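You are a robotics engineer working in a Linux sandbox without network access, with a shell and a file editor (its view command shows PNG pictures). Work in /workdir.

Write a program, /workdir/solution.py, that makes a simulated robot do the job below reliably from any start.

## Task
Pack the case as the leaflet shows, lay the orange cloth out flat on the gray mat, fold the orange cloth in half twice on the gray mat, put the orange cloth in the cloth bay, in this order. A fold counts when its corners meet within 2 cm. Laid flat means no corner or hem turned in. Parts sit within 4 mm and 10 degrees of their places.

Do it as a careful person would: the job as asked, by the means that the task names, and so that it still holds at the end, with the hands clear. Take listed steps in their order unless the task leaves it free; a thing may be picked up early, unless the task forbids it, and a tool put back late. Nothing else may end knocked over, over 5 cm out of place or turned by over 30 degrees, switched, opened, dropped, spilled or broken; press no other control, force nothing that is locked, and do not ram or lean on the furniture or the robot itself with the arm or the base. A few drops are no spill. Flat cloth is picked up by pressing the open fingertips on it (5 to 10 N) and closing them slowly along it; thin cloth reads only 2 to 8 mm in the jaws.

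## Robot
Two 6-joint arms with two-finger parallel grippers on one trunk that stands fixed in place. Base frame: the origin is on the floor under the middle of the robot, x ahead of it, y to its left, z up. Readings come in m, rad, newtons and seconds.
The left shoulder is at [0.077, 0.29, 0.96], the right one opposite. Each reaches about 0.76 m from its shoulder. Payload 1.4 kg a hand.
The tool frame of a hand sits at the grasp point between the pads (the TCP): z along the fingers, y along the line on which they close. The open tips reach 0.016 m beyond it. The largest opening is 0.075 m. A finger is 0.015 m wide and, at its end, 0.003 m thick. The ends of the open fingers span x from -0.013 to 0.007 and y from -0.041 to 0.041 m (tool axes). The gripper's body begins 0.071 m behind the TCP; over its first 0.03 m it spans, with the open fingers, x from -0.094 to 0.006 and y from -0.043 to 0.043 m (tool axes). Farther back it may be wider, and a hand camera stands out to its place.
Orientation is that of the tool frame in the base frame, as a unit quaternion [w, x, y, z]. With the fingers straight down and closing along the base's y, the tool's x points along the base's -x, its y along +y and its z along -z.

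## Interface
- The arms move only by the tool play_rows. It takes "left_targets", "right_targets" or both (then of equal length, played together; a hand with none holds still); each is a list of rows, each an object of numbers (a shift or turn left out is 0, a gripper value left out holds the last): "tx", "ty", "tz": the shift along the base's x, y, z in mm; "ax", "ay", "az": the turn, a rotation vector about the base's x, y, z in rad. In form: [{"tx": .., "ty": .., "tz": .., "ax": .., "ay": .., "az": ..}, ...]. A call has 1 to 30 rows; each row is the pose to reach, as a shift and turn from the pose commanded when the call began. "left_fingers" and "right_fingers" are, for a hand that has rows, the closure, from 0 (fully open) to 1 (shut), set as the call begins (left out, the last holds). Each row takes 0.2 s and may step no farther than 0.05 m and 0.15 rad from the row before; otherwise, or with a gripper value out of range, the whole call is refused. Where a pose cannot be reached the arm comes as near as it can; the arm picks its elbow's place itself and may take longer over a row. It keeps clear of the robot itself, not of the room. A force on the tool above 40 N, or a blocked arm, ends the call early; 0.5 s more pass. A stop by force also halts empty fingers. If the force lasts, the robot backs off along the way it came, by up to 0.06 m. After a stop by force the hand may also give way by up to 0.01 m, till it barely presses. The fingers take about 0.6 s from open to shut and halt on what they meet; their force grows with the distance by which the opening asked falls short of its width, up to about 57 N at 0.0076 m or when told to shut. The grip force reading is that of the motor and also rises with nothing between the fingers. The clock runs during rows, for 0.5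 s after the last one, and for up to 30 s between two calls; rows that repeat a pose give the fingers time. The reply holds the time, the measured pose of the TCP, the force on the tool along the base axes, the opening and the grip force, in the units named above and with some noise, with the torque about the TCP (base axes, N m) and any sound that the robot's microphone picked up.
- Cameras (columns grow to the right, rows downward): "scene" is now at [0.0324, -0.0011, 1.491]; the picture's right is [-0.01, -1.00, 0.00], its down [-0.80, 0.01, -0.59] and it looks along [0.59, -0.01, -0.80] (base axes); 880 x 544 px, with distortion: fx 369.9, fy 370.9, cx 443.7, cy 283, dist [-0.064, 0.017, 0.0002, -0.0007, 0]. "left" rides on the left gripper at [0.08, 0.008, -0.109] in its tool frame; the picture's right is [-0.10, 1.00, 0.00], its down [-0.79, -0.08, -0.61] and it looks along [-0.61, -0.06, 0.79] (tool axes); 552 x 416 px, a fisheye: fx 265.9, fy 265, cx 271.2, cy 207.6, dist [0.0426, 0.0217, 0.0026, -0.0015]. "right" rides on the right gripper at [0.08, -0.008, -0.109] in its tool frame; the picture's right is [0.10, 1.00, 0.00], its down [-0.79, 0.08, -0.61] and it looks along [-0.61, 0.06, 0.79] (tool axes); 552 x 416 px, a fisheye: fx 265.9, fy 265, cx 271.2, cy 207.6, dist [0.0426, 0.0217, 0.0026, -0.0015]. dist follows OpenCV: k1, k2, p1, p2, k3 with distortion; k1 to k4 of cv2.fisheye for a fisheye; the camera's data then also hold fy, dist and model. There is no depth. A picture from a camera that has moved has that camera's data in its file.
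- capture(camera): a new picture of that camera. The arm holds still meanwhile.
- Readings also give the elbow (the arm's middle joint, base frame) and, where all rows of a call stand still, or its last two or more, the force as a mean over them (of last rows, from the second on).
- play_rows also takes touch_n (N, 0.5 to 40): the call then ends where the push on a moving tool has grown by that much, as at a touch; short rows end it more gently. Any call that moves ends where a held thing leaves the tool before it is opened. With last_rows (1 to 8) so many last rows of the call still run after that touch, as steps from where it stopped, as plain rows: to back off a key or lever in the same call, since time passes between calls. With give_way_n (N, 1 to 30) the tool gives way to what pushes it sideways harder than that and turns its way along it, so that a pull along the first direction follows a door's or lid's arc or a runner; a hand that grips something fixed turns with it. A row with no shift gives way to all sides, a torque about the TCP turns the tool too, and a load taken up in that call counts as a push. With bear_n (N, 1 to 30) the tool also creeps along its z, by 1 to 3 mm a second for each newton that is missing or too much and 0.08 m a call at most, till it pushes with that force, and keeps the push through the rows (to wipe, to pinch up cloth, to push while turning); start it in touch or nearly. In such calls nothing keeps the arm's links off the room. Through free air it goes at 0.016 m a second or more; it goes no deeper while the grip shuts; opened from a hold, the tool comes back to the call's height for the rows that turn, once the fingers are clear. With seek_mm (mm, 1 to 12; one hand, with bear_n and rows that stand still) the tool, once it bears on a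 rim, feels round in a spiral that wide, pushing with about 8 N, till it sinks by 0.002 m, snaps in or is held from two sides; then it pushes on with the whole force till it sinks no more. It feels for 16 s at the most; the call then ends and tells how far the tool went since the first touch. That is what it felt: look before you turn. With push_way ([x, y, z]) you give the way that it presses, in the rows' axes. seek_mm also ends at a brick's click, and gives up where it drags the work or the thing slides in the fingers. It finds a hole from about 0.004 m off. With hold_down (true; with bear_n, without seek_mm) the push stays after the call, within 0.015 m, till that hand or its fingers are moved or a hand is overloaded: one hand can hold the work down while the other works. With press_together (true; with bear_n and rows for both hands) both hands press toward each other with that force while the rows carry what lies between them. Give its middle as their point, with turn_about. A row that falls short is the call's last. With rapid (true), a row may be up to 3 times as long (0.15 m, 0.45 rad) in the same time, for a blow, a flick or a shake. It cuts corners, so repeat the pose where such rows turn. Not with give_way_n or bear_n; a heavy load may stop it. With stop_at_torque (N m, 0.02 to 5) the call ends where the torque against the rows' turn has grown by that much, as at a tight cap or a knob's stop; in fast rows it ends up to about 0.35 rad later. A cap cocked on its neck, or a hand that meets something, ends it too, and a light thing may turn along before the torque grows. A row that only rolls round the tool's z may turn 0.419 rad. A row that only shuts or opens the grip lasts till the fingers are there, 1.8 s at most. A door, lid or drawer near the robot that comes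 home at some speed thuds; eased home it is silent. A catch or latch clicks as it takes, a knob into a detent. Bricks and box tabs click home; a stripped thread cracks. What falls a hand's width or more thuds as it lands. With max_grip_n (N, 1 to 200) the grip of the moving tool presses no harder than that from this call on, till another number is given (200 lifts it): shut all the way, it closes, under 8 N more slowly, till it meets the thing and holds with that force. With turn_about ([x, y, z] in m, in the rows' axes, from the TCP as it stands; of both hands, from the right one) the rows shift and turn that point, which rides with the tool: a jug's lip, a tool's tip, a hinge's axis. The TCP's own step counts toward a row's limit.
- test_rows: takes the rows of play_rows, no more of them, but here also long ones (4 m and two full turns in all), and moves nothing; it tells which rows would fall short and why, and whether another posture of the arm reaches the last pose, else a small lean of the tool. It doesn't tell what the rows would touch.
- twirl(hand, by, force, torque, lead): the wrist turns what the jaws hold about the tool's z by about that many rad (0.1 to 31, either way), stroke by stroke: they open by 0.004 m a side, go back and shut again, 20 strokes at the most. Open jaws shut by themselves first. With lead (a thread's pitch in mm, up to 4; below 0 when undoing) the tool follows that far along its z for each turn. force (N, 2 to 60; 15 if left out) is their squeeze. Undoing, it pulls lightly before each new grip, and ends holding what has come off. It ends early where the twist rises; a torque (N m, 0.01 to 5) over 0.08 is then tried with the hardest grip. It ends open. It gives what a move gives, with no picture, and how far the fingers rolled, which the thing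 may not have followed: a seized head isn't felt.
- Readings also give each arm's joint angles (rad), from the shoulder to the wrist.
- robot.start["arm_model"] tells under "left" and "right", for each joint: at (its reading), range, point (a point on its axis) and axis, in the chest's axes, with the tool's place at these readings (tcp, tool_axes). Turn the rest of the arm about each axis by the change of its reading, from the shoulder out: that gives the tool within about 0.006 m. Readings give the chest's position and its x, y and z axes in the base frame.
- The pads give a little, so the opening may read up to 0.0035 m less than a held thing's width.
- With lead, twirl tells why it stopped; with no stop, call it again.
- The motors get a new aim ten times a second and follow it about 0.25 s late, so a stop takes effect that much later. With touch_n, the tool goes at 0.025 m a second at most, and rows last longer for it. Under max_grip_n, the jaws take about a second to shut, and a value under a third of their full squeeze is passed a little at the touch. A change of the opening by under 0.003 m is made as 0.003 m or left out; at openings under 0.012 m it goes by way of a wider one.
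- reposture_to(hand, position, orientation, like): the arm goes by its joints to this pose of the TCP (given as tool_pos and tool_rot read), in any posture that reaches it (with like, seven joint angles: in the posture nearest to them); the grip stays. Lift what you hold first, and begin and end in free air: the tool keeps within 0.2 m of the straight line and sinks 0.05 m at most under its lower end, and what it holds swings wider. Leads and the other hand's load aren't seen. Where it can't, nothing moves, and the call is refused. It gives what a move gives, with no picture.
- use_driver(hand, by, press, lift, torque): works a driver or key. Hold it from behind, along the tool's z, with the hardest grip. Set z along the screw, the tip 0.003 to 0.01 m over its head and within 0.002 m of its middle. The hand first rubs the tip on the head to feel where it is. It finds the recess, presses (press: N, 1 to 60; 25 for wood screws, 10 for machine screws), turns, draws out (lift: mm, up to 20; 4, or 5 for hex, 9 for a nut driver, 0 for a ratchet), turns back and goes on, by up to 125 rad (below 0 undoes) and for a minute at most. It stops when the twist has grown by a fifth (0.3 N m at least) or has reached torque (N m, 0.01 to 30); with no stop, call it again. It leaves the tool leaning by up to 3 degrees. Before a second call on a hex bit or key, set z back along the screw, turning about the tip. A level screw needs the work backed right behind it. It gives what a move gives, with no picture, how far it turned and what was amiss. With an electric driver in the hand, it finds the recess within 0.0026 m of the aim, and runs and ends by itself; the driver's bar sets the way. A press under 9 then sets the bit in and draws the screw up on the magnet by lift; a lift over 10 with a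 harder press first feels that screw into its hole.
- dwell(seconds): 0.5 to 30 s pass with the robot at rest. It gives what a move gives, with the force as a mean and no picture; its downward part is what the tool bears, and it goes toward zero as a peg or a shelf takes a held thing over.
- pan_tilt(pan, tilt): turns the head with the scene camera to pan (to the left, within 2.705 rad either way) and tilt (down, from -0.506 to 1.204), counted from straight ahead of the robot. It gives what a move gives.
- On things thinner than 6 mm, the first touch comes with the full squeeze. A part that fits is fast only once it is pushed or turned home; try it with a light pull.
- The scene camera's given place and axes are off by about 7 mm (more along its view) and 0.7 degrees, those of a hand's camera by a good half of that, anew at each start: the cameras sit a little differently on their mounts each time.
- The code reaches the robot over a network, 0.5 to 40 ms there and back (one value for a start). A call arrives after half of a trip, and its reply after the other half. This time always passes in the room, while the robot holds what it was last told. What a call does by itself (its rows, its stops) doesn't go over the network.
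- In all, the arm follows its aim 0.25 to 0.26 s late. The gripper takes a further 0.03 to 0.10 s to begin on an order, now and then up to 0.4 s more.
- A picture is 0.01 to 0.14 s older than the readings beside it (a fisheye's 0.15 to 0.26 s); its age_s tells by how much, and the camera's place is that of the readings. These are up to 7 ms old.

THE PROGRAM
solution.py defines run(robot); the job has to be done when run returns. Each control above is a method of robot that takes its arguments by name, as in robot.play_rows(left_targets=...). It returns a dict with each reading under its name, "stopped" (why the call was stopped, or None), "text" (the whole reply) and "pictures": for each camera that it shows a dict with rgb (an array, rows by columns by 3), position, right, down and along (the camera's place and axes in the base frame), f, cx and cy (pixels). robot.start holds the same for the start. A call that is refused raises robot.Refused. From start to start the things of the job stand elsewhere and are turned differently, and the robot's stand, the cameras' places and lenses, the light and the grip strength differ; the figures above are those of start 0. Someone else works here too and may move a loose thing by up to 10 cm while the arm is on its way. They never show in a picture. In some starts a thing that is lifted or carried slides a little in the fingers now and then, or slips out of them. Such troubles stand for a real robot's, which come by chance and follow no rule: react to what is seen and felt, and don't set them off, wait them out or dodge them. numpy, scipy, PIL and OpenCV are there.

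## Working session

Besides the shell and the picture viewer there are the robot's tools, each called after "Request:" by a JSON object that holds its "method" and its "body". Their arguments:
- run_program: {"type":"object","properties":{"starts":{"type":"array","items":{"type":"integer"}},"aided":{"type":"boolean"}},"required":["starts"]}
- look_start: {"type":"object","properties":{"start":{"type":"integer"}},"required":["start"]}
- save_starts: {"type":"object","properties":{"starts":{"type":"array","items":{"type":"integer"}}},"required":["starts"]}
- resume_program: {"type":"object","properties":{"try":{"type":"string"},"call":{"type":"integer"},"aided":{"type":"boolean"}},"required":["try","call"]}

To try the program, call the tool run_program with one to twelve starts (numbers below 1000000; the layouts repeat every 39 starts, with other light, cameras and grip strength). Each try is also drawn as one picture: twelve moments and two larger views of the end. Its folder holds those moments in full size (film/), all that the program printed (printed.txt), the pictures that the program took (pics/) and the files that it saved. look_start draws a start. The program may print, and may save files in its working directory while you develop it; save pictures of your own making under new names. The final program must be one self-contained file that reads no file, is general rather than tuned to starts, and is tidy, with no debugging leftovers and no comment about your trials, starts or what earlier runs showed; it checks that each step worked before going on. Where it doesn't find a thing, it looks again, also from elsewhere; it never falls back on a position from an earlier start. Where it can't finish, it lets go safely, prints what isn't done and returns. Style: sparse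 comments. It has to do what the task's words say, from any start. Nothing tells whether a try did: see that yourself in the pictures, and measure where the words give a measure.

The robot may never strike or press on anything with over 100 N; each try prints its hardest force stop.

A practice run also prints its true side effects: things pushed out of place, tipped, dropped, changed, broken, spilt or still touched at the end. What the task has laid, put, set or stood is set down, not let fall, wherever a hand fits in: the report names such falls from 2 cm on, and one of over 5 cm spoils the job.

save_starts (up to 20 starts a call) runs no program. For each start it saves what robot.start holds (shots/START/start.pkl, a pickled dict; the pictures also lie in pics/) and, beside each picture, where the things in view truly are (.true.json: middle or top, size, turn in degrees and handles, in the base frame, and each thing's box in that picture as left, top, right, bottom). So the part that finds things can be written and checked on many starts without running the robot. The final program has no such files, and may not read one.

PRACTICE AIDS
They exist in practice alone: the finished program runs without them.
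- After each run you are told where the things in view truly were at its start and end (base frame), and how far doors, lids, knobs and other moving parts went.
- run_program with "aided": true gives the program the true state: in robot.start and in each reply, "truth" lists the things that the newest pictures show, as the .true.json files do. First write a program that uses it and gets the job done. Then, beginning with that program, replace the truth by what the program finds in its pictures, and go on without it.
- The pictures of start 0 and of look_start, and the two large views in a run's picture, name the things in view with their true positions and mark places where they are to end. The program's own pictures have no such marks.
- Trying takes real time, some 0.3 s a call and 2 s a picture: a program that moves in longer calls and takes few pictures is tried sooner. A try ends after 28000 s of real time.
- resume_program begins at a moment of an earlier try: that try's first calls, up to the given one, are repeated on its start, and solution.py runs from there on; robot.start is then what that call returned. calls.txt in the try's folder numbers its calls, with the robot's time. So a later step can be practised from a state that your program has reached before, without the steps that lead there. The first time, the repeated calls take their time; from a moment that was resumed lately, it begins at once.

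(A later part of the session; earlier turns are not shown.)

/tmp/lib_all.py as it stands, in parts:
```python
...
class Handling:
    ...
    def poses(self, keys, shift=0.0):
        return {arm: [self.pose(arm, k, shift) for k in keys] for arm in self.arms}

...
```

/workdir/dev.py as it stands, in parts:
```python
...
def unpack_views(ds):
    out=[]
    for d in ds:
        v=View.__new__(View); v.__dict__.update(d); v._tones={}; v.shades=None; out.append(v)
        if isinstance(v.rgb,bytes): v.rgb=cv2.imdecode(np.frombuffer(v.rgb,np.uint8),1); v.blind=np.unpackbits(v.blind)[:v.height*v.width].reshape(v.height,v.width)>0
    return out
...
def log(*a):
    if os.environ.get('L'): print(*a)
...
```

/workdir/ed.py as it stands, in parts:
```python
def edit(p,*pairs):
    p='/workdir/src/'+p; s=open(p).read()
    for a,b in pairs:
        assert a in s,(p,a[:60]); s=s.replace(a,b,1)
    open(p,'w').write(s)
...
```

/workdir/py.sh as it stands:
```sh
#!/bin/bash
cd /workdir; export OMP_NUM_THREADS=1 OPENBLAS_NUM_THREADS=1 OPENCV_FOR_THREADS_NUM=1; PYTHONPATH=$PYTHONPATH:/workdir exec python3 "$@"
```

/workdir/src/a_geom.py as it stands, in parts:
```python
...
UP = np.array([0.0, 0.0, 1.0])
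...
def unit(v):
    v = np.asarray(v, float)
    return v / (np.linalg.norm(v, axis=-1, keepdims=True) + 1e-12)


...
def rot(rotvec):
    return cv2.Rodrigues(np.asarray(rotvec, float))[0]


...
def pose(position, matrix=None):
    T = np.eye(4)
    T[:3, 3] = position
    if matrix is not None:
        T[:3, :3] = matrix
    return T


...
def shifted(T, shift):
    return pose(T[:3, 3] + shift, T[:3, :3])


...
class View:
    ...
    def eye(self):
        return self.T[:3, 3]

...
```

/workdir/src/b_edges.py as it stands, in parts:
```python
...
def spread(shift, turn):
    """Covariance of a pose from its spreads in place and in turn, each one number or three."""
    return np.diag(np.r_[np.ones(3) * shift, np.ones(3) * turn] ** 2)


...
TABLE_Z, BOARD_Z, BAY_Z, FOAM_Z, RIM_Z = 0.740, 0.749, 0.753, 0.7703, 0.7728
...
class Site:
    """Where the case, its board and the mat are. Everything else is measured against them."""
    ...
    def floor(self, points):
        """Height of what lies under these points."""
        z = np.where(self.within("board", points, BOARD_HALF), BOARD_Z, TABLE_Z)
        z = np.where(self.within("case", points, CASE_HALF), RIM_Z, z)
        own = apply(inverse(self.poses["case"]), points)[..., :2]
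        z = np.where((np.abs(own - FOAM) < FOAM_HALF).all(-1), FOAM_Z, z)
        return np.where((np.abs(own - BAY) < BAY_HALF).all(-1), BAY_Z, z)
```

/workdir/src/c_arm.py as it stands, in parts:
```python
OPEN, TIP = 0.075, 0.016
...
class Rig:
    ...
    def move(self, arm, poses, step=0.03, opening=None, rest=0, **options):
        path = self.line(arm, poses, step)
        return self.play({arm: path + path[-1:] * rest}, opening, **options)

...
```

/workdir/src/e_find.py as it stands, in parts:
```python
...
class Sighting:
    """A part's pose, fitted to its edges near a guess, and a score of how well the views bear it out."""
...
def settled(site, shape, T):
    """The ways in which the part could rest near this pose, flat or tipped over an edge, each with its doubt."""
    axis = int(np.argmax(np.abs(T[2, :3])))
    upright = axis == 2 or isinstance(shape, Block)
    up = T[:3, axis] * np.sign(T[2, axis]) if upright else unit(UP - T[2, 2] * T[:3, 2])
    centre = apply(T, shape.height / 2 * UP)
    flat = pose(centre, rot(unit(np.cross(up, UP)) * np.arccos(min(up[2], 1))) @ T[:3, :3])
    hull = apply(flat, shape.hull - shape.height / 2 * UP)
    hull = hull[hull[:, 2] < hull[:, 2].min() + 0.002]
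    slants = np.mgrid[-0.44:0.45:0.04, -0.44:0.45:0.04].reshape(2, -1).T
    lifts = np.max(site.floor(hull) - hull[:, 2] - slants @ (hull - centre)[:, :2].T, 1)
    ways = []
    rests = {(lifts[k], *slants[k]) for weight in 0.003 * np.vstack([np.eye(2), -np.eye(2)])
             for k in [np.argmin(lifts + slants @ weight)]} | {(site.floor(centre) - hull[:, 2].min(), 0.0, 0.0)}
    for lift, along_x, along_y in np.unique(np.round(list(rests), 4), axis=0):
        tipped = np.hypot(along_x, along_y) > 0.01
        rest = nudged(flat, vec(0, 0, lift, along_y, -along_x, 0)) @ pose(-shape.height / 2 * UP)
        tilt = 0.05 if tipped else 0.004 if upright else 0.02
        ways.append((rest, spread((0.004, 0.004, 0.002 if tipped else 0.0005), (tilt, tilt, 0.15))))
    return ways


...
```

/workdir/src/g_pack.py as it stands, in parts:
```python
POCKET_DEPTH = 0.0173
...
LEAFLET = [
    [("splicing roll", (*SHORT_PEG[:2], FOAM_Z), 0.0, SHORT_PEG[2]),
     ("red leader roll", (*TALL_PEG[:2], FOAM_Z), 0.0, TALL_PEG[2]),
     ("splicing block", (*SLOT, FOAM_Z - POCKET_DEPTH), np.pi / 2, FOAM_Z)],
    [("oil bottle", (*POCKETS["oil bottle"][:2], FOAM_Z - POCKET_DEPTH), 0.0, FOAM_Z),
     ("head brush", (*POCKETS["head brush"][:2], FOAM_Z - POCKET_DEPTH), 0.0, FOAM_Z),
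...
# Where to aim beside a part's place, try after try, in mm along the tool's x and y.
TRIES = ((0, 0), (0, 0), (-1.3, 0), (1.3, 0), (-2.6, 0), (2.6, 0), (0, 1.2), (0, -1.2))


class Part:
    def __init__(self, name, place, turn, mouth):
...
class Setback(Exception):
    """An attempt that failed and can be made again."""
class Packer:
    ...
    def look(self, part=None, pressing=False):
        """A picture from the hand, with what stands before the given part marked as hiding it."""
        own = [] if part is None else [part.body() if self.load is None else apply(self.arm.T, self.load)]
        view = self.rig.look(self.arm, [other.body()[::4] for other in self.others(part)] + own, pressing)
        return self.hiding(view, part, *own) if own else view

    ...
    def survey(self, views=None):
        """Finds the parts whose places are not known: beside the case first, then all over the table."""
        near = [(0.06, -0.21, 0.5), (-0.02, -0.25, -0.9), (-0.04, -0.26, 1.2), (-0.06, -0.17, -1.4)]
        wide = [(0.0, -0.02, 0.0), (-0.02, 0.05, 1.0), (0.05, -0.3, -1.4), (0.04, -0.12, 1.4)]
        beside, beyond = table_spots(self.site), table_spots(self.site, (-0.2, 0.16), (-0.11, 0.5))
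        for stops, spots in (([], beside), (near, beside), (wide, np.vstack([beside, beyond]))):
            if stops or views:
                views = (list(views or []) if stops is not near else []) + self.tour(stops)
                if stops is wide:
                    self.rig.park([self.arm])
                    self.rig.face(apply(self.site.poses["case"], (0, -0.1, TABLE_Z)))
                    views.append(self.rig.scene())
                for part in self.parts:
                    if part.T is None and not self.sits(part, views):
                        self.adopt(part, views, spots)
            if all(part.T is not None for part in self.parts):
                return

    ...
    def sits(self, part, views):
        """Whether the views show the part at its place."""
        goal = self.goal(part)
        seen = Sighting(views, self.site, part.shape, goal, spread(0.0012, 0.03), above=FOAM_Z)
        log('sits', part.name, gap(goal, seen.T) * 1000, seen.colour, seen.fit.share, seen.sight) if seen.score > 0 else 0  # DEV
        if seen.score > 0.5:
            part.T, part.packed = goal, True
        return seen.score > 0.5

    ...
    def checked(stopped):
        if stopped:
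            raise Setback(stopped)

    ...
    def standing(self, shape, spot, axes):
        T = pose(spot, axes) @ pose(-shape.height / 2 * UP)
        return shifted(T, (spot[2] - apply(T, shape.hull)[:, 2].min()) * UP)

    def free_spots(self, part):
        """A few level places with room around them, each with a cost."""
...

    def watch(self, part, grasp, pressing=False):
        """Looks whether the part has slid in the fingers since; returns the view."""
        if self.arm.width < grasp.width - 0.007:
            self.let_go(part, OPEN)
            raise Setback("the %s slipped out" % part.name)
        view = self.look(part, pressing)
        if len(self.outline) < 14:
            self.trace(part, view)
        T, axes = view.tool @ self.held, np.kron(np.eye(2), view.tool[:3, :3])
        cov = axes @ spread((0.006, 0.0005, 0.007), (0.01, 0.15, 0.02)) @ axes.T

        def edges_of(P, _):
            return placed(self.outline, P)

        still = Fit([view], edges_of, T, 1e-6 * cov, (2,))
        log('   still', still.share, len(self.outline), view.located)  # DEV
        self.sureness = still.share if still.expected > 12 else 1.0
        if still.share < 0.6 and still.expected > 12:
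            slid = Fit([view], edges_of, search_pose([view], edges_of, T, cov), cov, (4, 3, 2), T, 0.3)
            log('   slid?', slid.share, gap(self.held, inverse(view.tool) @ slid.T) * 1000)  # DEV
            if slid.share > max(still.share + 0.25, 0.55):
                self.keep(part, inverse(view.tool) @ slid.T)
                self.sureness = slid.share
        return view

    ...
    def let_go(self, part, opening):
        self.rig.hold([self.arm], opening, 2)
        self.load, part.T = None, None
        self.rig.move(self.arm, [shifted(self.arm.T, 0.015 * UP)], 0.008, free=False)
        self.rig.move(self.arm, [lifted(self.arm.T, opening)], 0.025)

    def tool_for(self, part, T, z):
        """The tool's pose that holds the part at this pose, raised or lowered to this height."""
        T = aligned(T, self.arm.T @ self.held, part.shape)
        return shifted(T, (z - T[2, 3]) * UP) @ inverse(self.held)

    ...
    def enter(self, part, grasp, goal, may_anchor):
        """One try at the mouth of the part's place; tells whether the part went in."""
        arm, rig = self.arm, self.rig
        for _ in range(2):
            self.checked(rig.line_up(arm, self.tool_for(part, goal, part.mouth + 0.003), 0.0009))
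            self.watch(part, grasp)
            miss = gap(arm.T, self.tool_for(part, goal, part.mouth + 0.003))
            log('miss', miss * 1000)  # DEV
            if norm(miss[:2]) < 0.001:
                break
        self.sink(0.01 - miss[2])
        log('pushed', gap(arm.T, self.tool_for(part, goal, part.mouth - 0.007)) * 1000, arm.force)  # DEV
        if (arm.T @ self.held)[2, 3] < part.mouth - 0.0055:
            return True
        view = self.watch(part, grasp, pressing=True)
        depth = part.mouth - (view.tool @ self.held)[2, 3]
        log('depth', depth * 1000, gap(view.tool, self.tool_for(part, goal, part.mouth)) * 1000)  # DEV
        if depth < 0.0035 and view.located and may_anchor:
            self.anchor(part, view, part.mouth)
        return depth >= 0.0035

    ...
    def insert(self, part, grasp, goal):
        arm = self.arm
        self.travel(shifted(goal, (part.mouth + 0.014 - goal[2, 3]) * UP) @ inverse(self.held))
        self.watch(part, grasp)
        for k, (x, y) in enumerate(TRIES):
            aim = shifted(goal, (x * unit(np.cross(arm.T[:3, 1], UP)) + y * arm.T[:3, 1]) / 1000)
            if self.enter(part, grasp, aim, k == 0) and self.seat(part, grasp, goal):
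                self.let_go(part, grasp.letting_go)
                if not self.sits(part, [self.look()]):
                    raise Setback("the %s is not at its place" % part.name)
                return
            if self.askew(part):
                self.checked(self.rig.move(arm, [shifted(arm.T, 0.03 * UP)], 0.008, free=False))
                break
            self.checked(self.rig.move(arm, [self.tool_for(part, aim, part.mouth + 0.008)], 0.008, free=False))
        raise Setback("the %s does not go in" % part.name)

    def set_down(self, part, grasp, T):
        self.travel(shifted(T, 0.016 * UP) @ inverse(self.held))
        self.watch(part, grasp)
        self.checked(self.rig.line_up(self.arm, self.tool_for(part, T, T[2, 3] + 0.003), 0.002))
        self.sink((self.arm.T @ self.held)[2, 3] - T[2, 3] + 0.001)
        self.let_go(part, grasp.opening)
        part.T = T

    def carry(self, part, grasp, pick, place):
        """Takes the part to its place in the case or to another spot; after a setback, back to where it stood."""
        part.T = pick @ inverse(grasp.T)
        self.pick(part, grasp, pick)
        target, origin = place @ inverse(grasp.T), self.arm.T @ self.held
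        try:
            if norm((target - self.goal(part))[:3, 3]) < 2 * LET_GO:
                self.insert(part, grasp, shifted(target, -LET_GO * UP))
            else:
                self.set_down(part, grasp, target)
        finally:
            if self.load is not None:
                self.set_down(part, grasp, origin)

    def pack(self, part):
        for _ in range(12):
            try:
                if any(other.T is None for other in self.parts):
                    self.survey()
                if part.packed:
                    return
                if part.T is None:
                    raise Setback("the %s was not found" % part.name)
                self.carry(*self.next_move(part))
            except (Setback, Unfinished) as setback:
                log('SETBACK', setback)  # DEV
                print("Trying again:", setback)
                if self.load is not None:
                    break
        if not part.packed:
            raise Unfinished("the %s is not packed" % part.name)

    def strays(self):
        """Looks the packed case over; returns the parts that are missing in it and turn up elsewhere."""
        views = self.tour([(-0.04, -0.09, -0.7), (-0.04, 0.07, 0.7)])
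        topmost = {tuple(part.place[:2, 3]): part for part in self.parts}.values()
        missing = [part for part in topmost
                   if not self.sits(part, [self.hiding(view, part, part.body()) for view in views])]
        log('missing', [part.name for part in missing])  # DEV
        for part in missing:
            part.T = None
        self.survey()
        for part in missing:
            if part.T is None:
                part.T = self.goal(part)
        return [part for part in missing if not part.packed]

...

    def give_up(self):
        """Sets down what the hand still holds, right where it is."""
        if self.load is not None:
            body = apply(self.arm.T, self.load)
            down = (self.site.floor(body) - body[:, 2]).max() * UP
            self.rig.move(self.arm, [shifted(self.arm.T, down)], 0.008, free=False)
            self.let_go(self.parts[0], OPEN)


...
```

```bash
cd /workdir && cat > e_tmp.py <<'EOF'
from ed import *
edit('e_find.py',
("""    axis = int(np.argmax(np.abs(T[2, :3])))
    upright = axis == 2""", """    if site.floor(T[:3, 3]) == FOAM_Z and T[2, 3] < FOAM_Z - 0.004:  # The foam holds it as it is.
        return [(T, spread(0.001, 0.02))]
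    axis = int(np.argmax(np.abs(T[2, :3])))
    upright = axis == 2"""),
)
edit('g_pack.py',
("""(0, 1.2), (0, -1.2))
""", """(0, 1.2), (0, -1.2))
# The block with one end in its slot and the other on the rim, counted from its place.
COCKED = [pose((0.0027 * end, 0, POCKET_DEPTH / 2), rot([0, -0.257 * end, 0])) for end in (-1, 1)]
"""),
("""                    if part.T is None and not self.sits(part, views):
""", """                    if part.T is None and not self.sits(part, views) and part.T is None:
"""),
("""        \"\"\"Whether the views show the part at its place.\"\"\"
        goal = self.goal(part)
        seen = Sighting(views, self.site, part.shape, goal, spread(0.0012, 0.03), above=FOAM_Z)
""", """        \"\"\"Whether the views show the part at its place. If it is cocked there instead, that pose is noted.\"\"\"
        goal = self.goal(part)
        ways = [np.eye(4), *COCKED] if isinstance(part.shape, Block) else [np.eye(4)]
        seen, *cocked = (Sighting(views, self.site, part.shape, goal @ way, spread(0.0012, 0.03), above=FOAM_Z)
                         for way in ways)
        log('shares', np.array([(s.fit.share, s.colour) for s in (seen, *cocked)]).T.round(2).tolist()) if cocked else 0  # DEV
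        best = max(cocked, key=lambda sighting: sighting.fit.share, default=seen)
        if best.fit.share > max(seen.fit.share + 0.06, 0.42):
            part.T, part.packed = best.T, False
            return False
"""),
("""        if self.arm.width < grasp.width - 0.007:
            self.let_go(part, OPEN)
            raise Setback("the %s slipped out" % part.name)
        view = self.look(part, pressing)
""", """        self.check_hold(part, grasp)
        view = self.look(part, pressing)
"""),
("""    def watch(self, part, grasp, pressing=False):
""", """    def check_hold(self, part, grasp):
        if self.arm.width < grasp.width - 0.007:
            self.let_go(part, OPEN)
            raise Setback("the %s slipped out" % part.name)

    def watch(self, part, grasp, pressing=False):
"""),
("""        self.watch(part, grasp)
        for k, (x, y) in enumerate(TRIES):
            aim = shifted(goal, (x * unit(np.cross(arm.T[:3, 1], UP)) + y * arm.T[:3, 1]) / 1000)
""", """        self.watch(part, grasp)
        drifts = [np.zeros(3)]
        for k, (x, y) in enumerate(TRIES):
            aim = shifted(goal, (x * unit(np.cross(arm.T[:3, 1], UP)) + y * arm.T[:3, 1]) / 1000 - np.mean(drifts, 0))
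"""),
("""                break
            self.checked(self.rig.move(arm, [self.tool_for(part, aim, part.mouth + 0.008)], 0.008, free=False))
""", """                break
            drifts.append(np.clip((arm.T @ self.held - aim)[:3, 3] * (1, 1, 0), -0.002, 0.002))
            log('drift', drifts[-1] * 1000)  # DEV
            self.checked(self.rig.move(arm, [self.tool_for(part, aim, part.mouth + 0.008)], 0.008, free=False))
"""),
("""    def set_down(self, part, grasp, T):
""", """    def set_down(self, part, grasp, T):
        self.check_hold(part, grasp)
"""),
("""            if self.load is not None:
                self.set_down(part, grasp, origin)
""", """            self.put_back(part, grasp, origin)

    def put_back(self, part, grasp, origin):
        \"\"\"Frees the hand, if it still holds the part: where that stood, else at a free spot, else right where it is.\"\"\"
        if self.load is None:
            return
        spots = [self.standing(part.shape, spot, self.goal(part)[:3, :3]) for spot, _ in self.free_spots(part)]
        for T in (spots if origin[2, 3] < self.site.floor(origin[:3, 3]) - 0.007 else [origin, origin]):
            with contextlib.suppress(Setback, Unfinished):
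                if self.load is not None:
                    self.set_down(part, grasp, T)
        self.give_up(part)
"""),
("""                print("Trying again:", setback)
                if self.load is not None:
                    break
""", """                print("Trying again:", setback)
                self.give_up(part)
"""),
("""        for part in missing:
            part.T = None
        self.survey()
""", """        for part in missing:
            part.T = None if part.packed else part.T
        self.survey()
"""),
("""    def give_up(self):
""", """    def give_up(self, part):
"""),
("self.let_go(self.parts[0], OPEN)", "self.let_go(part, OPEN)"),
)
EOF
python3 e_tmp.py; cat dev.py | head -30
cat > /tmp/sh.py <<'EOF'
import sys,re,glob,pickle
from dev import *
from multiprocessing import Pool
blk=Part(*LEAFLET[0][2])
def shares(vs,site):
    g=site.poses['case']@blk.place
    S=[Sighting(vs,site,blk.shape,g@w,spread(0.0012,0.03),above=FOAM_Z) for w in [np.eye(4),*COCKED]]
    return '%2.0f|%2.0f %2.0f'%tuple(100*s.fit.share for s in S)
def one(d):
    V=pickle.load(open(d+'/views.pkl','rb')); site=Site.__new__(Site); site.__dict__.update(V['site']); out=d[5:]; L=open(d+'/log.txt').read()
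    keys=sorted(k for k in V if k!='site'); first=int(re.search(r'\[(\d+) \d+s\] found',L)[1])
    out+='  empty '+shares([v for v in unpack_views([V[k] for k in keys if k<=first]) if getattr(v,'located',True)],site)
    for m in re.finditer(r'\[(\d+) \d+s\] down .*\n\[(\d+) \d+s\] sits splicing block',L): out+='  now '+shares(unpack_views([V[int(m[2])]]),site)
    for m in re.finditer(r'\[(\d+) \d+s\] missing',L): out+='  strays '+shares(unpack_views([V[k] for k in keys if k<=int(m[1])][-2:]),site)
    return out
with Pool(6) as p: print('\n'.join(p.map(one,sorted(glob.glob('runs/054_*')+glob.glob('runs/050_*')+glob.glob('runs/060_*')))))
EOF
nproc; timeout 100 ./py.sh /tmp/sh.py 2>&1 | tail -36
```

```text
import sys,glob,pickle,time,os
src=''.join(open(f).read() for f in sorted(glob.glob('/workdir/src/[a-y]_*.py')))
open('/tmp/lib_all.py','w').write(src)
exec(compile(src,'/tmp/lib_all.py','exec'))
np.set_printoptions(precision=4,suppress=True,linewidth=200)
from truth import truth
def unpack_views(ds):
    out=[]
    for d in ds:
        v=View.__new__(View); v.__dict__.update(d); v._tones={}; v.shades=None; out.append(v)
        if isinstance(v.rgb,bytes): v.rgb=cv2.imdecode(np.frombuffer(v.rgb,np.uint8),1); v.blind=np.unpackbits(v.blind)[:v.height*v.width].reshape(v.height,v.width)>0
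    return out
def load_cp(path):
    n,d=pickle.load(open(path,'rb'))
    site=Site.__new__(Site); site.__dict__.update(d['site'])
    return site,unpack_views(d['extra'].get('views',[])),d
def tile(ims,cols,out):
    h=max(i.shape[0] for i in ims); w=max(i.shape[1] for i in ims)
    ims=[cv2.copyMakeBorder(i,0,h-i.shape[0],0,w-i.shape[1],0) for i in ims]
    while len(ims)%cols: ims.append(ims[0]*0)
    cv2.imwrite(out,np.vstack([np.hstack(ims[i:i+cols]) for i in range(0,len(ims),cols)])[...,::-1])
TRUE_NAMES={'head cleaner bottle':'cleaner bottle'}
def true_parts(s,site,T=None):
    T=T or truth(s%39); C=site.poses['case']; off=-vec(*[t for t in truth(s%39) if t['name']=='tape care case'][0]['centre'][:2],0)
    out={}
    for t in T:
        n=TRUE_NAMES.get(t['name'],t['name'])
        if n=='leader roll': n='red leader roll' if 'red leader roll' not in out else 'green leader roll'
        if n in SHAPES and n not in out: out[n]=(apply(C,t['centre']+off),np.radians(t['yaw'])+rotvec(C[:3,:3])[2],t['tilt'])
    return out
2
multiprocessing.pool.RemoteTraceback: 
"""
Traceback (most recent call last):
  File "/tmp/sh.py", line 10, in one
    V=pickle.load(open(d+'/views.pkl','rb')); site=Site.__new__(Site); site.__dict__.update(V['site']); out=d[5:]; L=open(d+'/log.txt').read()
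                  ~~~~^^^^^^^^^^^^^^^^^^^^^
FileNotFoundError: [Errno 2] No such file or directory: 'runs/050_start37/views.pkl'
"""

The above exception was the direct cause of the following exception:

Traceback (most recent call last):
  File "/tmp/sh.py", line 16, in <module>
    with Pool(6) as p: print('\n'.join(p.map(one,sorted(glob.glob('runs/054_*')+glob.glob('runs/050_*')+glob.glob('runs/060_*')))))
                                       ~~~~~^^^^^^^^^^^^^^^^^^^^^^^^^^^^^^^^^^^^^^^^^^^^^^^^^^^^^^^^^^^^^^^^^^^^^^^^^^^^^^^^^^^^^
FileNotFoundError: [Errno 2] No such file or directory: 'runs/050_start37/views.pkl'
```

```bash
cd /workdir && cat src/m_main.py && cat src/g_pack.py
```

```text
def run(robot):
    rig, packer, job = Rig(robot), None, None
    try:
        views = rig.calibrate()
        packer = Packer(rig)
        packer.do(views)
        checkpoint('packed', rig)  # DEV
        T0[0] = _now[0]  # DEV
        rig.park([rig.right], OPEN)
        job = ClothJob(rig, [part.body()[::3] for part in packer.parts])
        job.do()
        print("The case is packed and the cloth lies folded in its bay."
              + " Its corners may miss each other by more than 2 cm." * job.doubtful)
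    except (Setback, Unfinished, robot.Refused) as reason:
        log(traceback.format_exc())  # DEV
        loose = [row[0] for step in LEAFLET for row in step] if packer is None else [
            part.name for part in packer.parts if not part.packed]
        print("Stopped: %s. Not done: %sthe cloth." % (reason, "".join("the %s, " % name for name in loose)))
        with contextlib.suppress(Setback, Unfinished, robot.Refused):
            if job:
                job.hands.clear()
            elif packer:
                packer.give_up()


POCKET_DEPTH = 0.0173
# The leaflet's steps: part, its place in the case, its turn there, the height at which it starts to go in.
LEAFLET = [
    [("splicing roll", (*SHORT_PEG[:2], FOAM_Z), 0.0, SHORT_PEG[2]),
     ("red leader roll", (*TALL_PEG[:2], FOAM_Z), 0.0, TALL_PEG[2]),
     ("splicing block", (*SLOT, FOAM_Z - POCKET_DEPTH), np.pi / 2, FOAM_Z)],
    [("oil bottle", (*POCKETS["oil bottle"][:2], FOAM_Z - POCKET_DEPTH), 0.0, FOAM_Z),
     ("head brush", (*POCKETS["head brush"][:2], FOAM_Z - POCKET_DEPTH), 0.0, FOAM_Z),
     ("green leader roll", (*TALL_PEG[:2], FOAM_Z + 0.016), 0.0, TALL_PEG[2])],
    [("swab tube", (*POCKETS["swab tube"][:2], FOAM_Z - POCKET_DEPTH), 0.0, FOAM_Z),
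     ("cleaner bottle", (*POCKETS["cleaner bottle"][:2], FOAM_Z - POCKET_DEPTH), 0.0, FOAM_Z)]]
SURE, OUTLINED, LET_GO = 0.72, 0.31, 0.002
# Where to aim beside a part's place, try after try, in mm along the tool's x and y.
TRIES = ((0, 0), (0, 0), (-1.3, 0), (1.3, 0), (-2.6, 0), (2.6, 0), (0, 1.2), (0, -1.2))
# The block with one end in its slot and the other on the rim, counted from its place.
COCKED = [pose((0.0027 * end, 0, POCKET_DEPTH / 2), rot([0, -0.257 * end, 0])) for end in (-1, 1)]


class Part:
    def __init__(self, name, place, turn, mouth):
        self.name, self.shape, self.place, self.mouth = name, SHAPES[name], pose(place, rot_z(turn)), mouth
        self.T, self.packed = None, False

    @property
    def centre(self):
        return apply(self.T, self.shape.height / 2 * UP)

    @property
    def upright(self):
        return self.T[2, 2] > 0.8

    def body(self, T=None):
        return apply(self.T if T is None else T, self.shape.hull)


class Setback(Exception):
    """An attempt that failed and can be made again."""


class Packer:
    """Packs the parts into the case with the right arm."""

    def __init__(self, rig):
        self.rig, self.arm, self.site = rig, rig.right, rig.site
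        self.steps = [[Part(*row) for row in step] for step in LEAFLET]
        self.parts = [part for step in self.steps for part in step]
        self.held, self.load, self.outline, self.sureness = None, None, None, 0.0

    def others(self, part=None):
        return [other for other in self.parts if other is not part and other.T is not None]

    def goal(self, part):
        return self.site.poses["case"] @ part.place

    def look(self, part=None, pressing=False):
        """A picture from the hand, with what stands before the given part marked as hiding it."""
        own = [] if part is None else [part.body() if self.load is None else apply(self.arm.T, self.load)]
        view = self.rig.look(self.arm, [other.body()[::4] for other in self.others(part)] + own, pressing)
        return self.hiding(view, part, *own) if own else view

    def hiding(self, view, part, behind):
        view = copy.copy(view)
        for body in (other.body()[::4] for other in self.others(part)):
            if norm(body.mean(0) - view.eye) < norm(behind.mean(0) - view.eye) and body[:, 2].max() > behind[:, 2].min():
                view.cover(body, 2)
        return view

    def tour(self, stops):
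        views = []
        for x, y, yaw in stops:
            self.travel(self.rig.hover(self.arm, apply(self.site.poses["case"], (x, y, 0.95)), yaw), OPEN)
            views.append(self.look())
        return views

    # Finding the parts

    def adopt(self, part, views, spots):
        """Looks for the part at these spots; takes the best sighting that is sure and not inside another part."""
        taken = [other.centre for other in self.others(part)]
        for sighting in seek(views, self.site, part.shape, spots):
            if (sighting.score > SURE and sighting.fit.share > OUTLINED
                    and all(norm(sighting.centre - centre) > 0.015 for centre in taken)):
                part.T, part.packed = sighting.T, False
                log('found', part.name, sighting.centre, 'up', sighting.T[2, 2], sighting.colour, sighting.fit.share)  # DEV
                if isinstance(part.shape, Block):
                    self.find_groove(part, views)
                return True
        return False

    @staticmethod
    def find_groove(part, views):
        flipped = part.T @ pose(part.shape.height * UP, rot([np.pi, 0, 0]))
        this, other = (part.shape.grooved(views, T) for T in (part.T, flipped))
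        if (0.08 if this is None else this) < (0.08 if other is None else other):
            part.T = flipped

    def survey(self, views=None):
        """Finds the parts whose places are not known: beside the case first, then all over the table."""
        near = [(0.06, -0.21, 0.5), (-0.02, -0.25, -0.9), (-0.04, -0.26, 1.2), (-0.06, -0.17, -1.4)]
        wide = [(0.0, -0.02, 0.0), (-0.02, 0.05, 1.0), (0.05, -0.3, -1.4), (0.04, -0.12, 1.4)]
        beside, beyond = table_spots(self.site), table_spots(self.site, (-0.2, 0.16), (-0.11, 0.5))
        for stops, spots in (([], beside), (near, beside), (wide, np.vstack([beside, beyond]))):
            if stops or views:
                views = (list(views or []) if stops is not near else []) + self.tour(stops)
                if stops is wide:
                    self.rig.park([self.arm])
                    self.rig.face(apply(self.site.poses["case"], (0, -0.1, TABLE_Z)))
                    views.append(self.rig.scene())
                for part in self.parts:
                    if part.T is None and not self.sits(part, views) and part.T is None:
                        self.adopt(part, views, spots)
            if all(part.T is not None for part in self.parts):
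                return

    def keep_track(self, view, point):
        """Forgets the places of the loose parts near this point that are no longer where they were."""
        for other in self.others():
            if not other.packed and norm(other.centre - point) < 0.14:
                colour, sight = (float(v[0]) for v in likeness([view], self.site, other.shape, other.T))
                if sight > 0.8 and colour < 0.0:
                    seen = sight_near([view], self.site, other.shape, other.T)
                    log('not as before', other.name, colour, sight, seen.colour, seen.fit.share, (seen.centre - other.centre) * 1000)  # DEV
                    if max(seen.fit.share, seen.score - 0.1) < 0.45 or norm(seen.centre - other.centre) > 0.005:
                        other.T = None

    def sits(self, part, views):
        """Whether the views show the part at its place. If it is cocked there instead, that pose is noted."""
        goal = self.goal(part)
        ways = [np.eye(4), *COCKED] if isinstance(part.shape, Block) else [np.eye(4)]
        seen, *cocked = (Sighting(views, self.site, part.shape, goal @ way, spread(0.0012, 0.03), above=FOAM_Z)
                         for way in ways)
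        log('shares', np.array([(s.fit.share, s.colour) for s in (seen, *cocked)]).T.round(2).tolist()) if cocked else 0  # DEV
        best = max(cocked, key=lambda sighting: sighting.fit.share, default=seen)
        if best.fit.share > max(seen.fit.share + 0.06, 0.42):
            part.T, part.packed = best.T, False
            return False
        log('sits', part.name, gap(goal, seen.T) * 1000, seen.colour, seen.fit.share, seen.sight) if seen.score > 0 else 0  # DEV
        if seen.score > 0.5:
            part.T, part.packed = goal, True
        return seen.score > 0.5

    # Moving

    def travel(self, T, opening=None, then=()):
        """Straight up over all the parts, across to above the pose, and down through it and any further poses."""
        arm, rig = self.arm, self.rig
        for height in CLEAR_Z + np.arange(0.0, 0.1, 0.02):
            start, end = (lifted(P, OPEN, self.load, height) for P in (arm.T, T))
            path = rig.line(arm, [start if arm.ease(start) > -0.06 else lifted(arm.T, OPEN, self.load)], 0.025)
            across = rig.swing(arm, end if arm.ease(end) > -0.06 else lifted(T, OPEN, self.load), start=path[-1])
            if all(norm(gap(P, lifted(P, OPEN, self.load, CLEAR_Z - 0.012))) < 1e-6 for P in map(arm.true_at, across)):
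                break
        if opening is not None and opening > arm.width and norm(gap(arm.T, start)) > 0.01:
            self.checked(rig.play({arm: path}))
            path = []
        path += across + rig.line(arm, [T, *then], 0.02, across[-1])
        self.checked(rig.play({arm: path + path[-1:]}, opening))

    @staticmethod
    def checked(stopped):
        if stopped:
            raise Setback(stopped)

    def plan(self, part, barred=(), aside=False):
        """A grasp and the tool's poses to pick and to place: in the case if it can be, else at a better spot."""
        shape, planner = part.shape, Planner(self.arm, Room(self.site, [p.body()[::3] for p in self.others(part)]))
        planner.barred = list(barred)
        spins = [pose(np.zeros(3), rot_z(angle)) for angle in shape.spins]

        def spots(axes):
            return [(T := self.standing(shape, spot, rot_z(yaw) @ axes),
                     cost + 4 * (norm(T[:2, 2]) - T[:2, 2] @ unit(self.arm.base[:2] - T[:2, 3])))
                    for spot, cost in self.free_spots(part) for yaw in np.arange(12) * np.pi / 6]

        if part.upright:
            ways = (shape, plain_grasps(shape), [part.T @ spin for spin in spins])
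            home = [(shifted(self.goal(part), LET_GO * UP) @ spin, 0.0) for spin in spins]
            return (not aside and planner.carry(*ways, home)) or planner.carry(*ways, spots(np.eye(3)))
        overturned = part.T[2, 2] < -0.8
        lying = rot(np.cross(vec(0, 1, 0) if overturned else unit(part.T[2, :3] * (1, 1, 0)), UP) * np.pi / 2)
        ways = (shape, turning_grasps(shape, part.T), [part.T])
        return ((not overturned and planner.carry(*ways, spots(np.eye(3)), 1.0))
                or planner.carry(*ways, spots(lying), 1.0))

    def standing(self, shape, spot, axes):
        T = pose(spot, axes) @ pose(-shape.height / 2 * UP)
        return shifted(T, (spot[2] - apply(T, shape.hull)[:, 2].min()) * UP)

    def free_spots(self, part):
        """A few level places with room around them, each with a cost."""
        spots = table_spots(self.site, (-0.14, 0.13), (-0.36, 0.07))[::7]
        ring = ring_edge(np.zeros(3), 0.045, ANY, 12)[:, :3]
        level = np.abs(self.site.floor(spots[:, None] + ring) - spots[:, 2:]).max(1) < 0.001
        spots = spots[level & (spots[:, 2] < FOAM_Z)]
        room = np.min([np.linalg.norm((spots - other.centre)[:, :2], axis=1) for other in self.others(part)], 0)
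        in_case = self.site.within("case", spots, CASE_HALF) * (6.0 if isinstance(part.shape, Block) else 1.0)
        costs = (20 * np.maximum(0.13 - room, 0) + in_case
                 + 6 * np.abs(np.linalg.norm((spots - self.arm.base)[:, :2], axis=1) - 0.35))
        order = np.argsort(costs + 100 * (room < 0.07))
        return [(spots[k], costs[k]) for k in order[apart(spots[order], 0.06, 3)]]

    def choose(self, part, aside=False):
        """A plan that the robot itself finds clear of its own body, or None."""
        barred = []
        while len(barred) < 12 and (found := self.plan(part, barred, aside)):
            blocked = [T for T in found[2:] if not self.rig.reachable(
                self.arm, self.rig.swing(self.arm, lifted(T, OPEN)) + [self.arm.joints_for(T)[0]])]
            log('plan', part.name, found[0], [np.r_[T[:3, 3], np.arccos(-T[2, 2]), np.arctan2(-T[1, 0], -T[0, 0])].round(3).tolist() for T in found[2:]], 'blocked', len(blocked))  # DEV
            if not blocked:
                return (part, *found[1:])
            barred += blocked
        return None

    def next_move(self, part):
        """The plan for this part or, where it is hemmed in, for moving a neighbour aside."""
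        for other in sorted(self.others(), key=lambda other: norm(other.centre - part.centre)):
            if not other.packed and norm(other.centre - part.centre) < 0.13:
                if move := self.choose(other, aside=other is not part):
                    return move
        part.T = None
        raise Setback("no grasp of the %s is in reach" % part.name)

    def pick(self, part, grasp, pick):
        arm, rig = self.arm, self.rig
        top, found = part.body()[:, 2].max(), False
        for height in (CLEAR_Z, top + 0.012):
            high = lifted(pick, OPEN, z=height)
            if height < CLEAR_Z:
                self.checked(rig.move(arm, [high], 0.02, rest=1))
            else:
                self.travel(high, grasp.opening)
            view, known = self.look(part), len(self.others())
            self.keep_track(view, part.centre)
            if len(self.others()) < known:
                raise Setback("a part was moved")
            seen = sight_near([view], self.site, part.shape, part.T)
            log('near', part.name, (seen.centre - part.centre) * 1000, seen.colour, seen.fit.share, seen.sight, view.located)  # DEV
            if seen.score > 0.55 and seen.sight > 0.4:
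                T = aligned(seen.T, part.T, part.shape)
                part.T, pick = T, T @ inverse(part.T) @ pick
            found = found or seen.sight < 0.4 or (seen.score > 0.5 and seen.fit.share > 0.2)
        if not found:
            part.T = None
            raise Setback("the %s is not where it was seen" % part.name)
        self.checked(rig.line_up(arm, pick, 0.0014))
        rig.hold([arm], 0.0, 2)
        log('grip', arm.width, grasp.width, arm.squeeze, gap(pick, arm.T) * 1000)  # DEV
        if not -0.006 < arm.width - grasp.width < 0.004:
            self.let_go(part, grasp.opening)
            raise Setback("the %s was not gripped" % part.name)
        held = inverse(arm.T) @ part.T
        self.keep(part, shifted(held, (0, -apply(held, apply(grasp.T, PAD))[1], 0)))
        self.anchor(part, self.look(part), part.T[2, 3])

    def keep(self, part, held):
        self.held, self.load = held, apply(held, part.shape.hull[::4])

    def anchor(self, part, view, z):
        """Learns how the part sits in the fingers, from a picture in which it rests at a known height."""
        T = view.tool @ self.held
        seen = Sighting([view], self.site, part.shape, shifted(T, (z - T[2, 3]) * UP),
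                        spread((0.002, 0.002, 0.0002), (0.003, 0.003, 0.02)))
        log('anchor', part.name, gap(self.held, inverse(view.tool) @ seen.T) * 1000, seen.colour, seen.fit.share, view.located)  # DEV
        self.keep(part, inverse(view.tool) @ seen.T)
        self.trace(part, view)

    def trace(self, part, view):
        T = view.tool @ self.held
        self.outline = placed(traced(view, part.shape.edges(T, view)), inverse(T))

    def check_hold(self, part, grasp):
        if self.arm.width < grasp.width - 0.007:
            self.let_go(part, OPEN)
            raise Setback("the %s slipped out" % part.name)

    def watch(self, part, grasp, pressing=False):
        """Looks whether the part has slid in the fingers since; returns the view."""
        self.check_hold(part, grasp)
        view = self.look(part, pressing)
        if len(self.outline) < 14:
            self.trace(part, view)
        T, axes = view.tool @ self.held, np.kron(np.eye(2), view.tool[:3, :3])
        cov = axes @ spread((0.006, 0.0005, 0.007), (0.01, 0.15, 0.02)) @ axes.T

        def edges_of(P, _):
            return placed(self.outline, P)

        still = Fit([view], edges_of, T, 1e-6 * cov, (2,))
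        log('   still', still.share, len(self.outline), view.located)  # DEV
        self.sureness = still.share if still.expected > 12 else 1.0
        if still.share < 0.6 and still.expected > 12:
            slid = Fit([view], edges_of, search_pose([view], edges_of, T, cov), cov, (4, 3, 2), T, 0.3)
            log('   slid?', slid.share, gap(self.held, inverse(view.tool) @ slid.T) * 1000)  # DEV
            if slid.share > max(still.share + 0.25, 0.55):
                self.keep(part, inverse(view.tool) @ slid.T)
                self.sureness = slid.share
        return view

    def askew(self, part):
        """Whether the block may have pivoted in the fingers, as it does where one end meets the slot's rim."""
        return isinstance(part.shape, Block) and (self.sureness < 0.45 or (self.arm.T @ self.held)[2, 2] < np.cos(0.09))

    def let_go(self, part, opening):
        self.rig.hold([self.arm], opening, 2)
        self.load, part.T = None, None
        self.rig.move(self.arm, [shifted(self.arm.T, 0.015 * UP)], 0.008, free=False)
        self.rig.move(self.arm, [lifted(self.arm.T, opening)], 0.025)

    def tool_for(self, part, T, z):
        """The tool's pose that holds the part at this pose, raised or lowered to this height."""
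        T = aligned(T, self.arm.T @ self.held, part.shape)
        return shifted(T, (z - T[2, 3]) * UP) @ inverse(self.held)

    def sink(self, depth, rock=0.0):
        """Goes straight on down, rocking the part about its middle if asked."""
        arm = self.arm
        low, pivot = shifted(arm.true_at(arm.aimed), -depth * UP), pose(arm.at - 0.025 * UP)
        turns = [(rock * np.cos(a), rock * np.sin(a), 0) for a in np.arange(9) * np.pi / 2] if rock else []
        self.checked(self.rig.move(arm, [low] + [pivot @ pose(np.zeros(3), rot(turn)) @ inverse(pivot) @ low
                                                 for turn in turns] + [low], 0.004, rest=1, free=False))

    def enter(self, part, grasp, goal, may_anchor):
        """One try at the mouth of the part's place; tells whether the part went in."""
        arm, rig = self.arm, self.rig
        for _ in range(2):
            self.checked(rig.line_up(arm, self.tool_for(part, goal, part.mouth + 0.003), 0.0009))
            self.watch(part, grasp)
            miss = gap(arm.T, self.tool_for(part, goal, part.mouth + 0.003))
            log('miss', miss * 1000)  # DEV
            if norm(miss[:2]) < 0.001:
                break
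        self.sink(0.01 - miss[2])
        log('pushed', gap(arm.T, self.tool_for(part, goal, part.mouth - 0.007)) * 1000, arm.force)  # DEV
        if (arm.T @ self.held)[2, 3] < part.mouth - 0.0055:
            return True
        view = self.watch(part, grasp, pressing=True)
        depth = part.mouth - (view.tool @ self.held)[2, 3]
        log('depth', depth * 1000, gap(view.tool, self.tool_for(part, goal, part.mouth)) * 1000)  # DEV
        if depth < 0.0035 and view.located and may_anchor:
            self.anchor(part, view, part.mouth)
        return depth >= 0.0035

    def seat(self, part, grasp, goal):
        """Lowers the entered part to the bottom; tells whether it got there."""
        arm = self.arm
        self.sink((arm.true_at(arm.aimed) @ self.held)[2, 3] - goal[2, 3])
        for rock in (0.0, 0.03, 0.06):
            if rock:
                self.sink(0.003, rock)
            height = (self.watch(part, grasp, pressing=True).tool @ self.held)[2, 3] - goal[2, 3]
            log('down', height * 1000, ((arm.T @ self.held)[2, 3] - goal[2, 3]) * 1000, arm.force)  # DEV
            if height < 0.003:
                return not self.askew(part)
        return False

    def insert(self, part, grasp, goal):
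        arm = self.arm
        self.travel(shifted(goal, (part.mouth + 0.014 - goal[2, 3]) * UP) @ inverse(self.held))
        self.watch(part, grasp)
        drifts = [np.zeros(3)]
        for k, (x, y) in enumerate(TRIES):
            aim = shifted(goal, (x * unit(np.cross(arm.T[:3, 1], UP)) + y * arm.T[:3, 1]) / 1000 - np.mean(drifts, 0))
            if self.enter(part, grasp, aim, k == 0) and self.seat(part, grasp, goal):
                self.let_go(part, grasp.letting_go)
                if not self.sits(part, [self.look()]):
                    raise Setback("the %s is not at its place" % part.name)
                return
            if self.askew(part):
                self.checked(self.rig.move(arm, [shifted(arm.T, 0.03 * UP)], 0.008, free=False))
                break
            drifts.append(np.clip((arm.T @ self.held - aim)[:3, 3] * (1, 1, 0), -0.002, 0.002))
            log('drift', drifts[-1] * 1000)  # DEV
            self.checked(self.rig.move(arm, [self.tool_for(part, aim, part.mouth + 0.008)], 0.008, free=False))
        raise Setback("the %s does not go in" % part.name)

    def set_down(self, part, grasp, T):
        self.check_hold(part, grasp)
        self.travel(shifted(T, 0.016 * UP) @ inverse(self.held))
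        self.watch(part, grasp)
        self.checked(self.rig.line_up(self.arm, self.tool_for(part, T, T[2, 3] + 0.003), 0.002))
        self.sink((self.arm.T @ self.held)[2, 3] - T[2, 3] + 0.001)
        self.let_go(part, grasp.opening)
        part.T = T

    def carry(self, part, grasp, pick, place):
        """Takes the part to its place in the case or to another spot; after a setback, back to where it stood."""
        part.T = pick @ inverse(grasp.T)
        self.pick(part, grasp, pick)
        target, origin = place @ inverse(grasp.T), self.arm.T @ self.held
        try:
            if norm((target - self.goal(part))[:3, 3]) < 2 * LET_GO:
                self.insert(part, grasp, shifted(target, -LET_GO * UP))
            else:
                self.set_down(part, grasp, target)
        finally:
            self.put_back(part, grasp, origin)

    def put_back(self, part, grasp, origin):
        """Frees the hand, if it still holds the part: where that stood, else at a free spot, else right where it is."""
        if self.load is None:
            return
        spots = [self.standing(part.shape, spot, self.goal(part)[:3, :3]) for spot, _ in self.free_spots(part)]
        for T in (spots if origin[2, 3] < self.site.floor(origin[:3, 3]) - 0.007 else [origin, origin]):
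            with contextlib.suppress(Setback, Unfinished):
                if self.load is not None:
                    self.set_down(part, grasp, T)
        self.give_up(part)

    def pack(self, part):
        for _ in range(12):
            try:
                if any(other.T is None for other in self.parts):
                    self.survey()
                if part.packed:
                    return
                if part.T is None:
                    raise Setback("the %s was not found" % part.name)
                self.carry(*self.next_move(part))
            except (Setback, Unfinished) as setback:
                log('SETBACK', setback)  # DEV
                print("Trying again:", setback)
                self.give_up(part)
        if not part.packed:
            raise Unfinished("the %s is not packed" % part.name)

    def strays(self):
        """Looks the packed case over; returns the parts that are missing in it and turn up elsewhere."""
        views = self.tour([(-0.04, -0.09, -0.7), (-0.04, 0.07, 0.7)])
        topmost = {tuple(part.place[:2, 3]): part for part in self.parts}.values()
        missing = [part for part in topmost
                   if not self.sits(part, [self.hiding(view, part, part.body()) for view in views])]
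        log('missing', [part.name for part in missing])  # DEV
        for part in missing:
            part.T = None if part.packed else part.T
        self.survey()
        for part in missing:
            if part.T is None:
                part.T = self.goal(part)
        return [part for part in missing if not part.packed]

    def do(self, views):
        self.survey([view for view in views if getattr(view, "located", True)])
        for part in self.parts:
            self.pack(part)
        for part in self.strays():
            self.pack(part)

    def give_up(self, part):
        """Sets down what the hand still holds, right where it is."""
        if self.load is not None:
            body = apply(self.arm.T, self.load)
            down = (self.site.floor(body) - body[:, 2]).max() * UP
            self.rig.move(self.arm, [shifted(self.arm.T, down)], 0.008, free=False)
            self.let_go(part, OPEN)


def aligned(T, like, shape):
    """The pose T of a part, spun about its own axis, if it is round, to lie as near as it can to another."""
    if isinstance(shape, Block):
        return T
    own = T[:3, :3].T @ like[:3, :3]
    return T @ pose(np.zeros(3), rot_z(np.arctan2(own[1, 0] - own[0, 1], own[0, 0] + own[1, 1])))
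```

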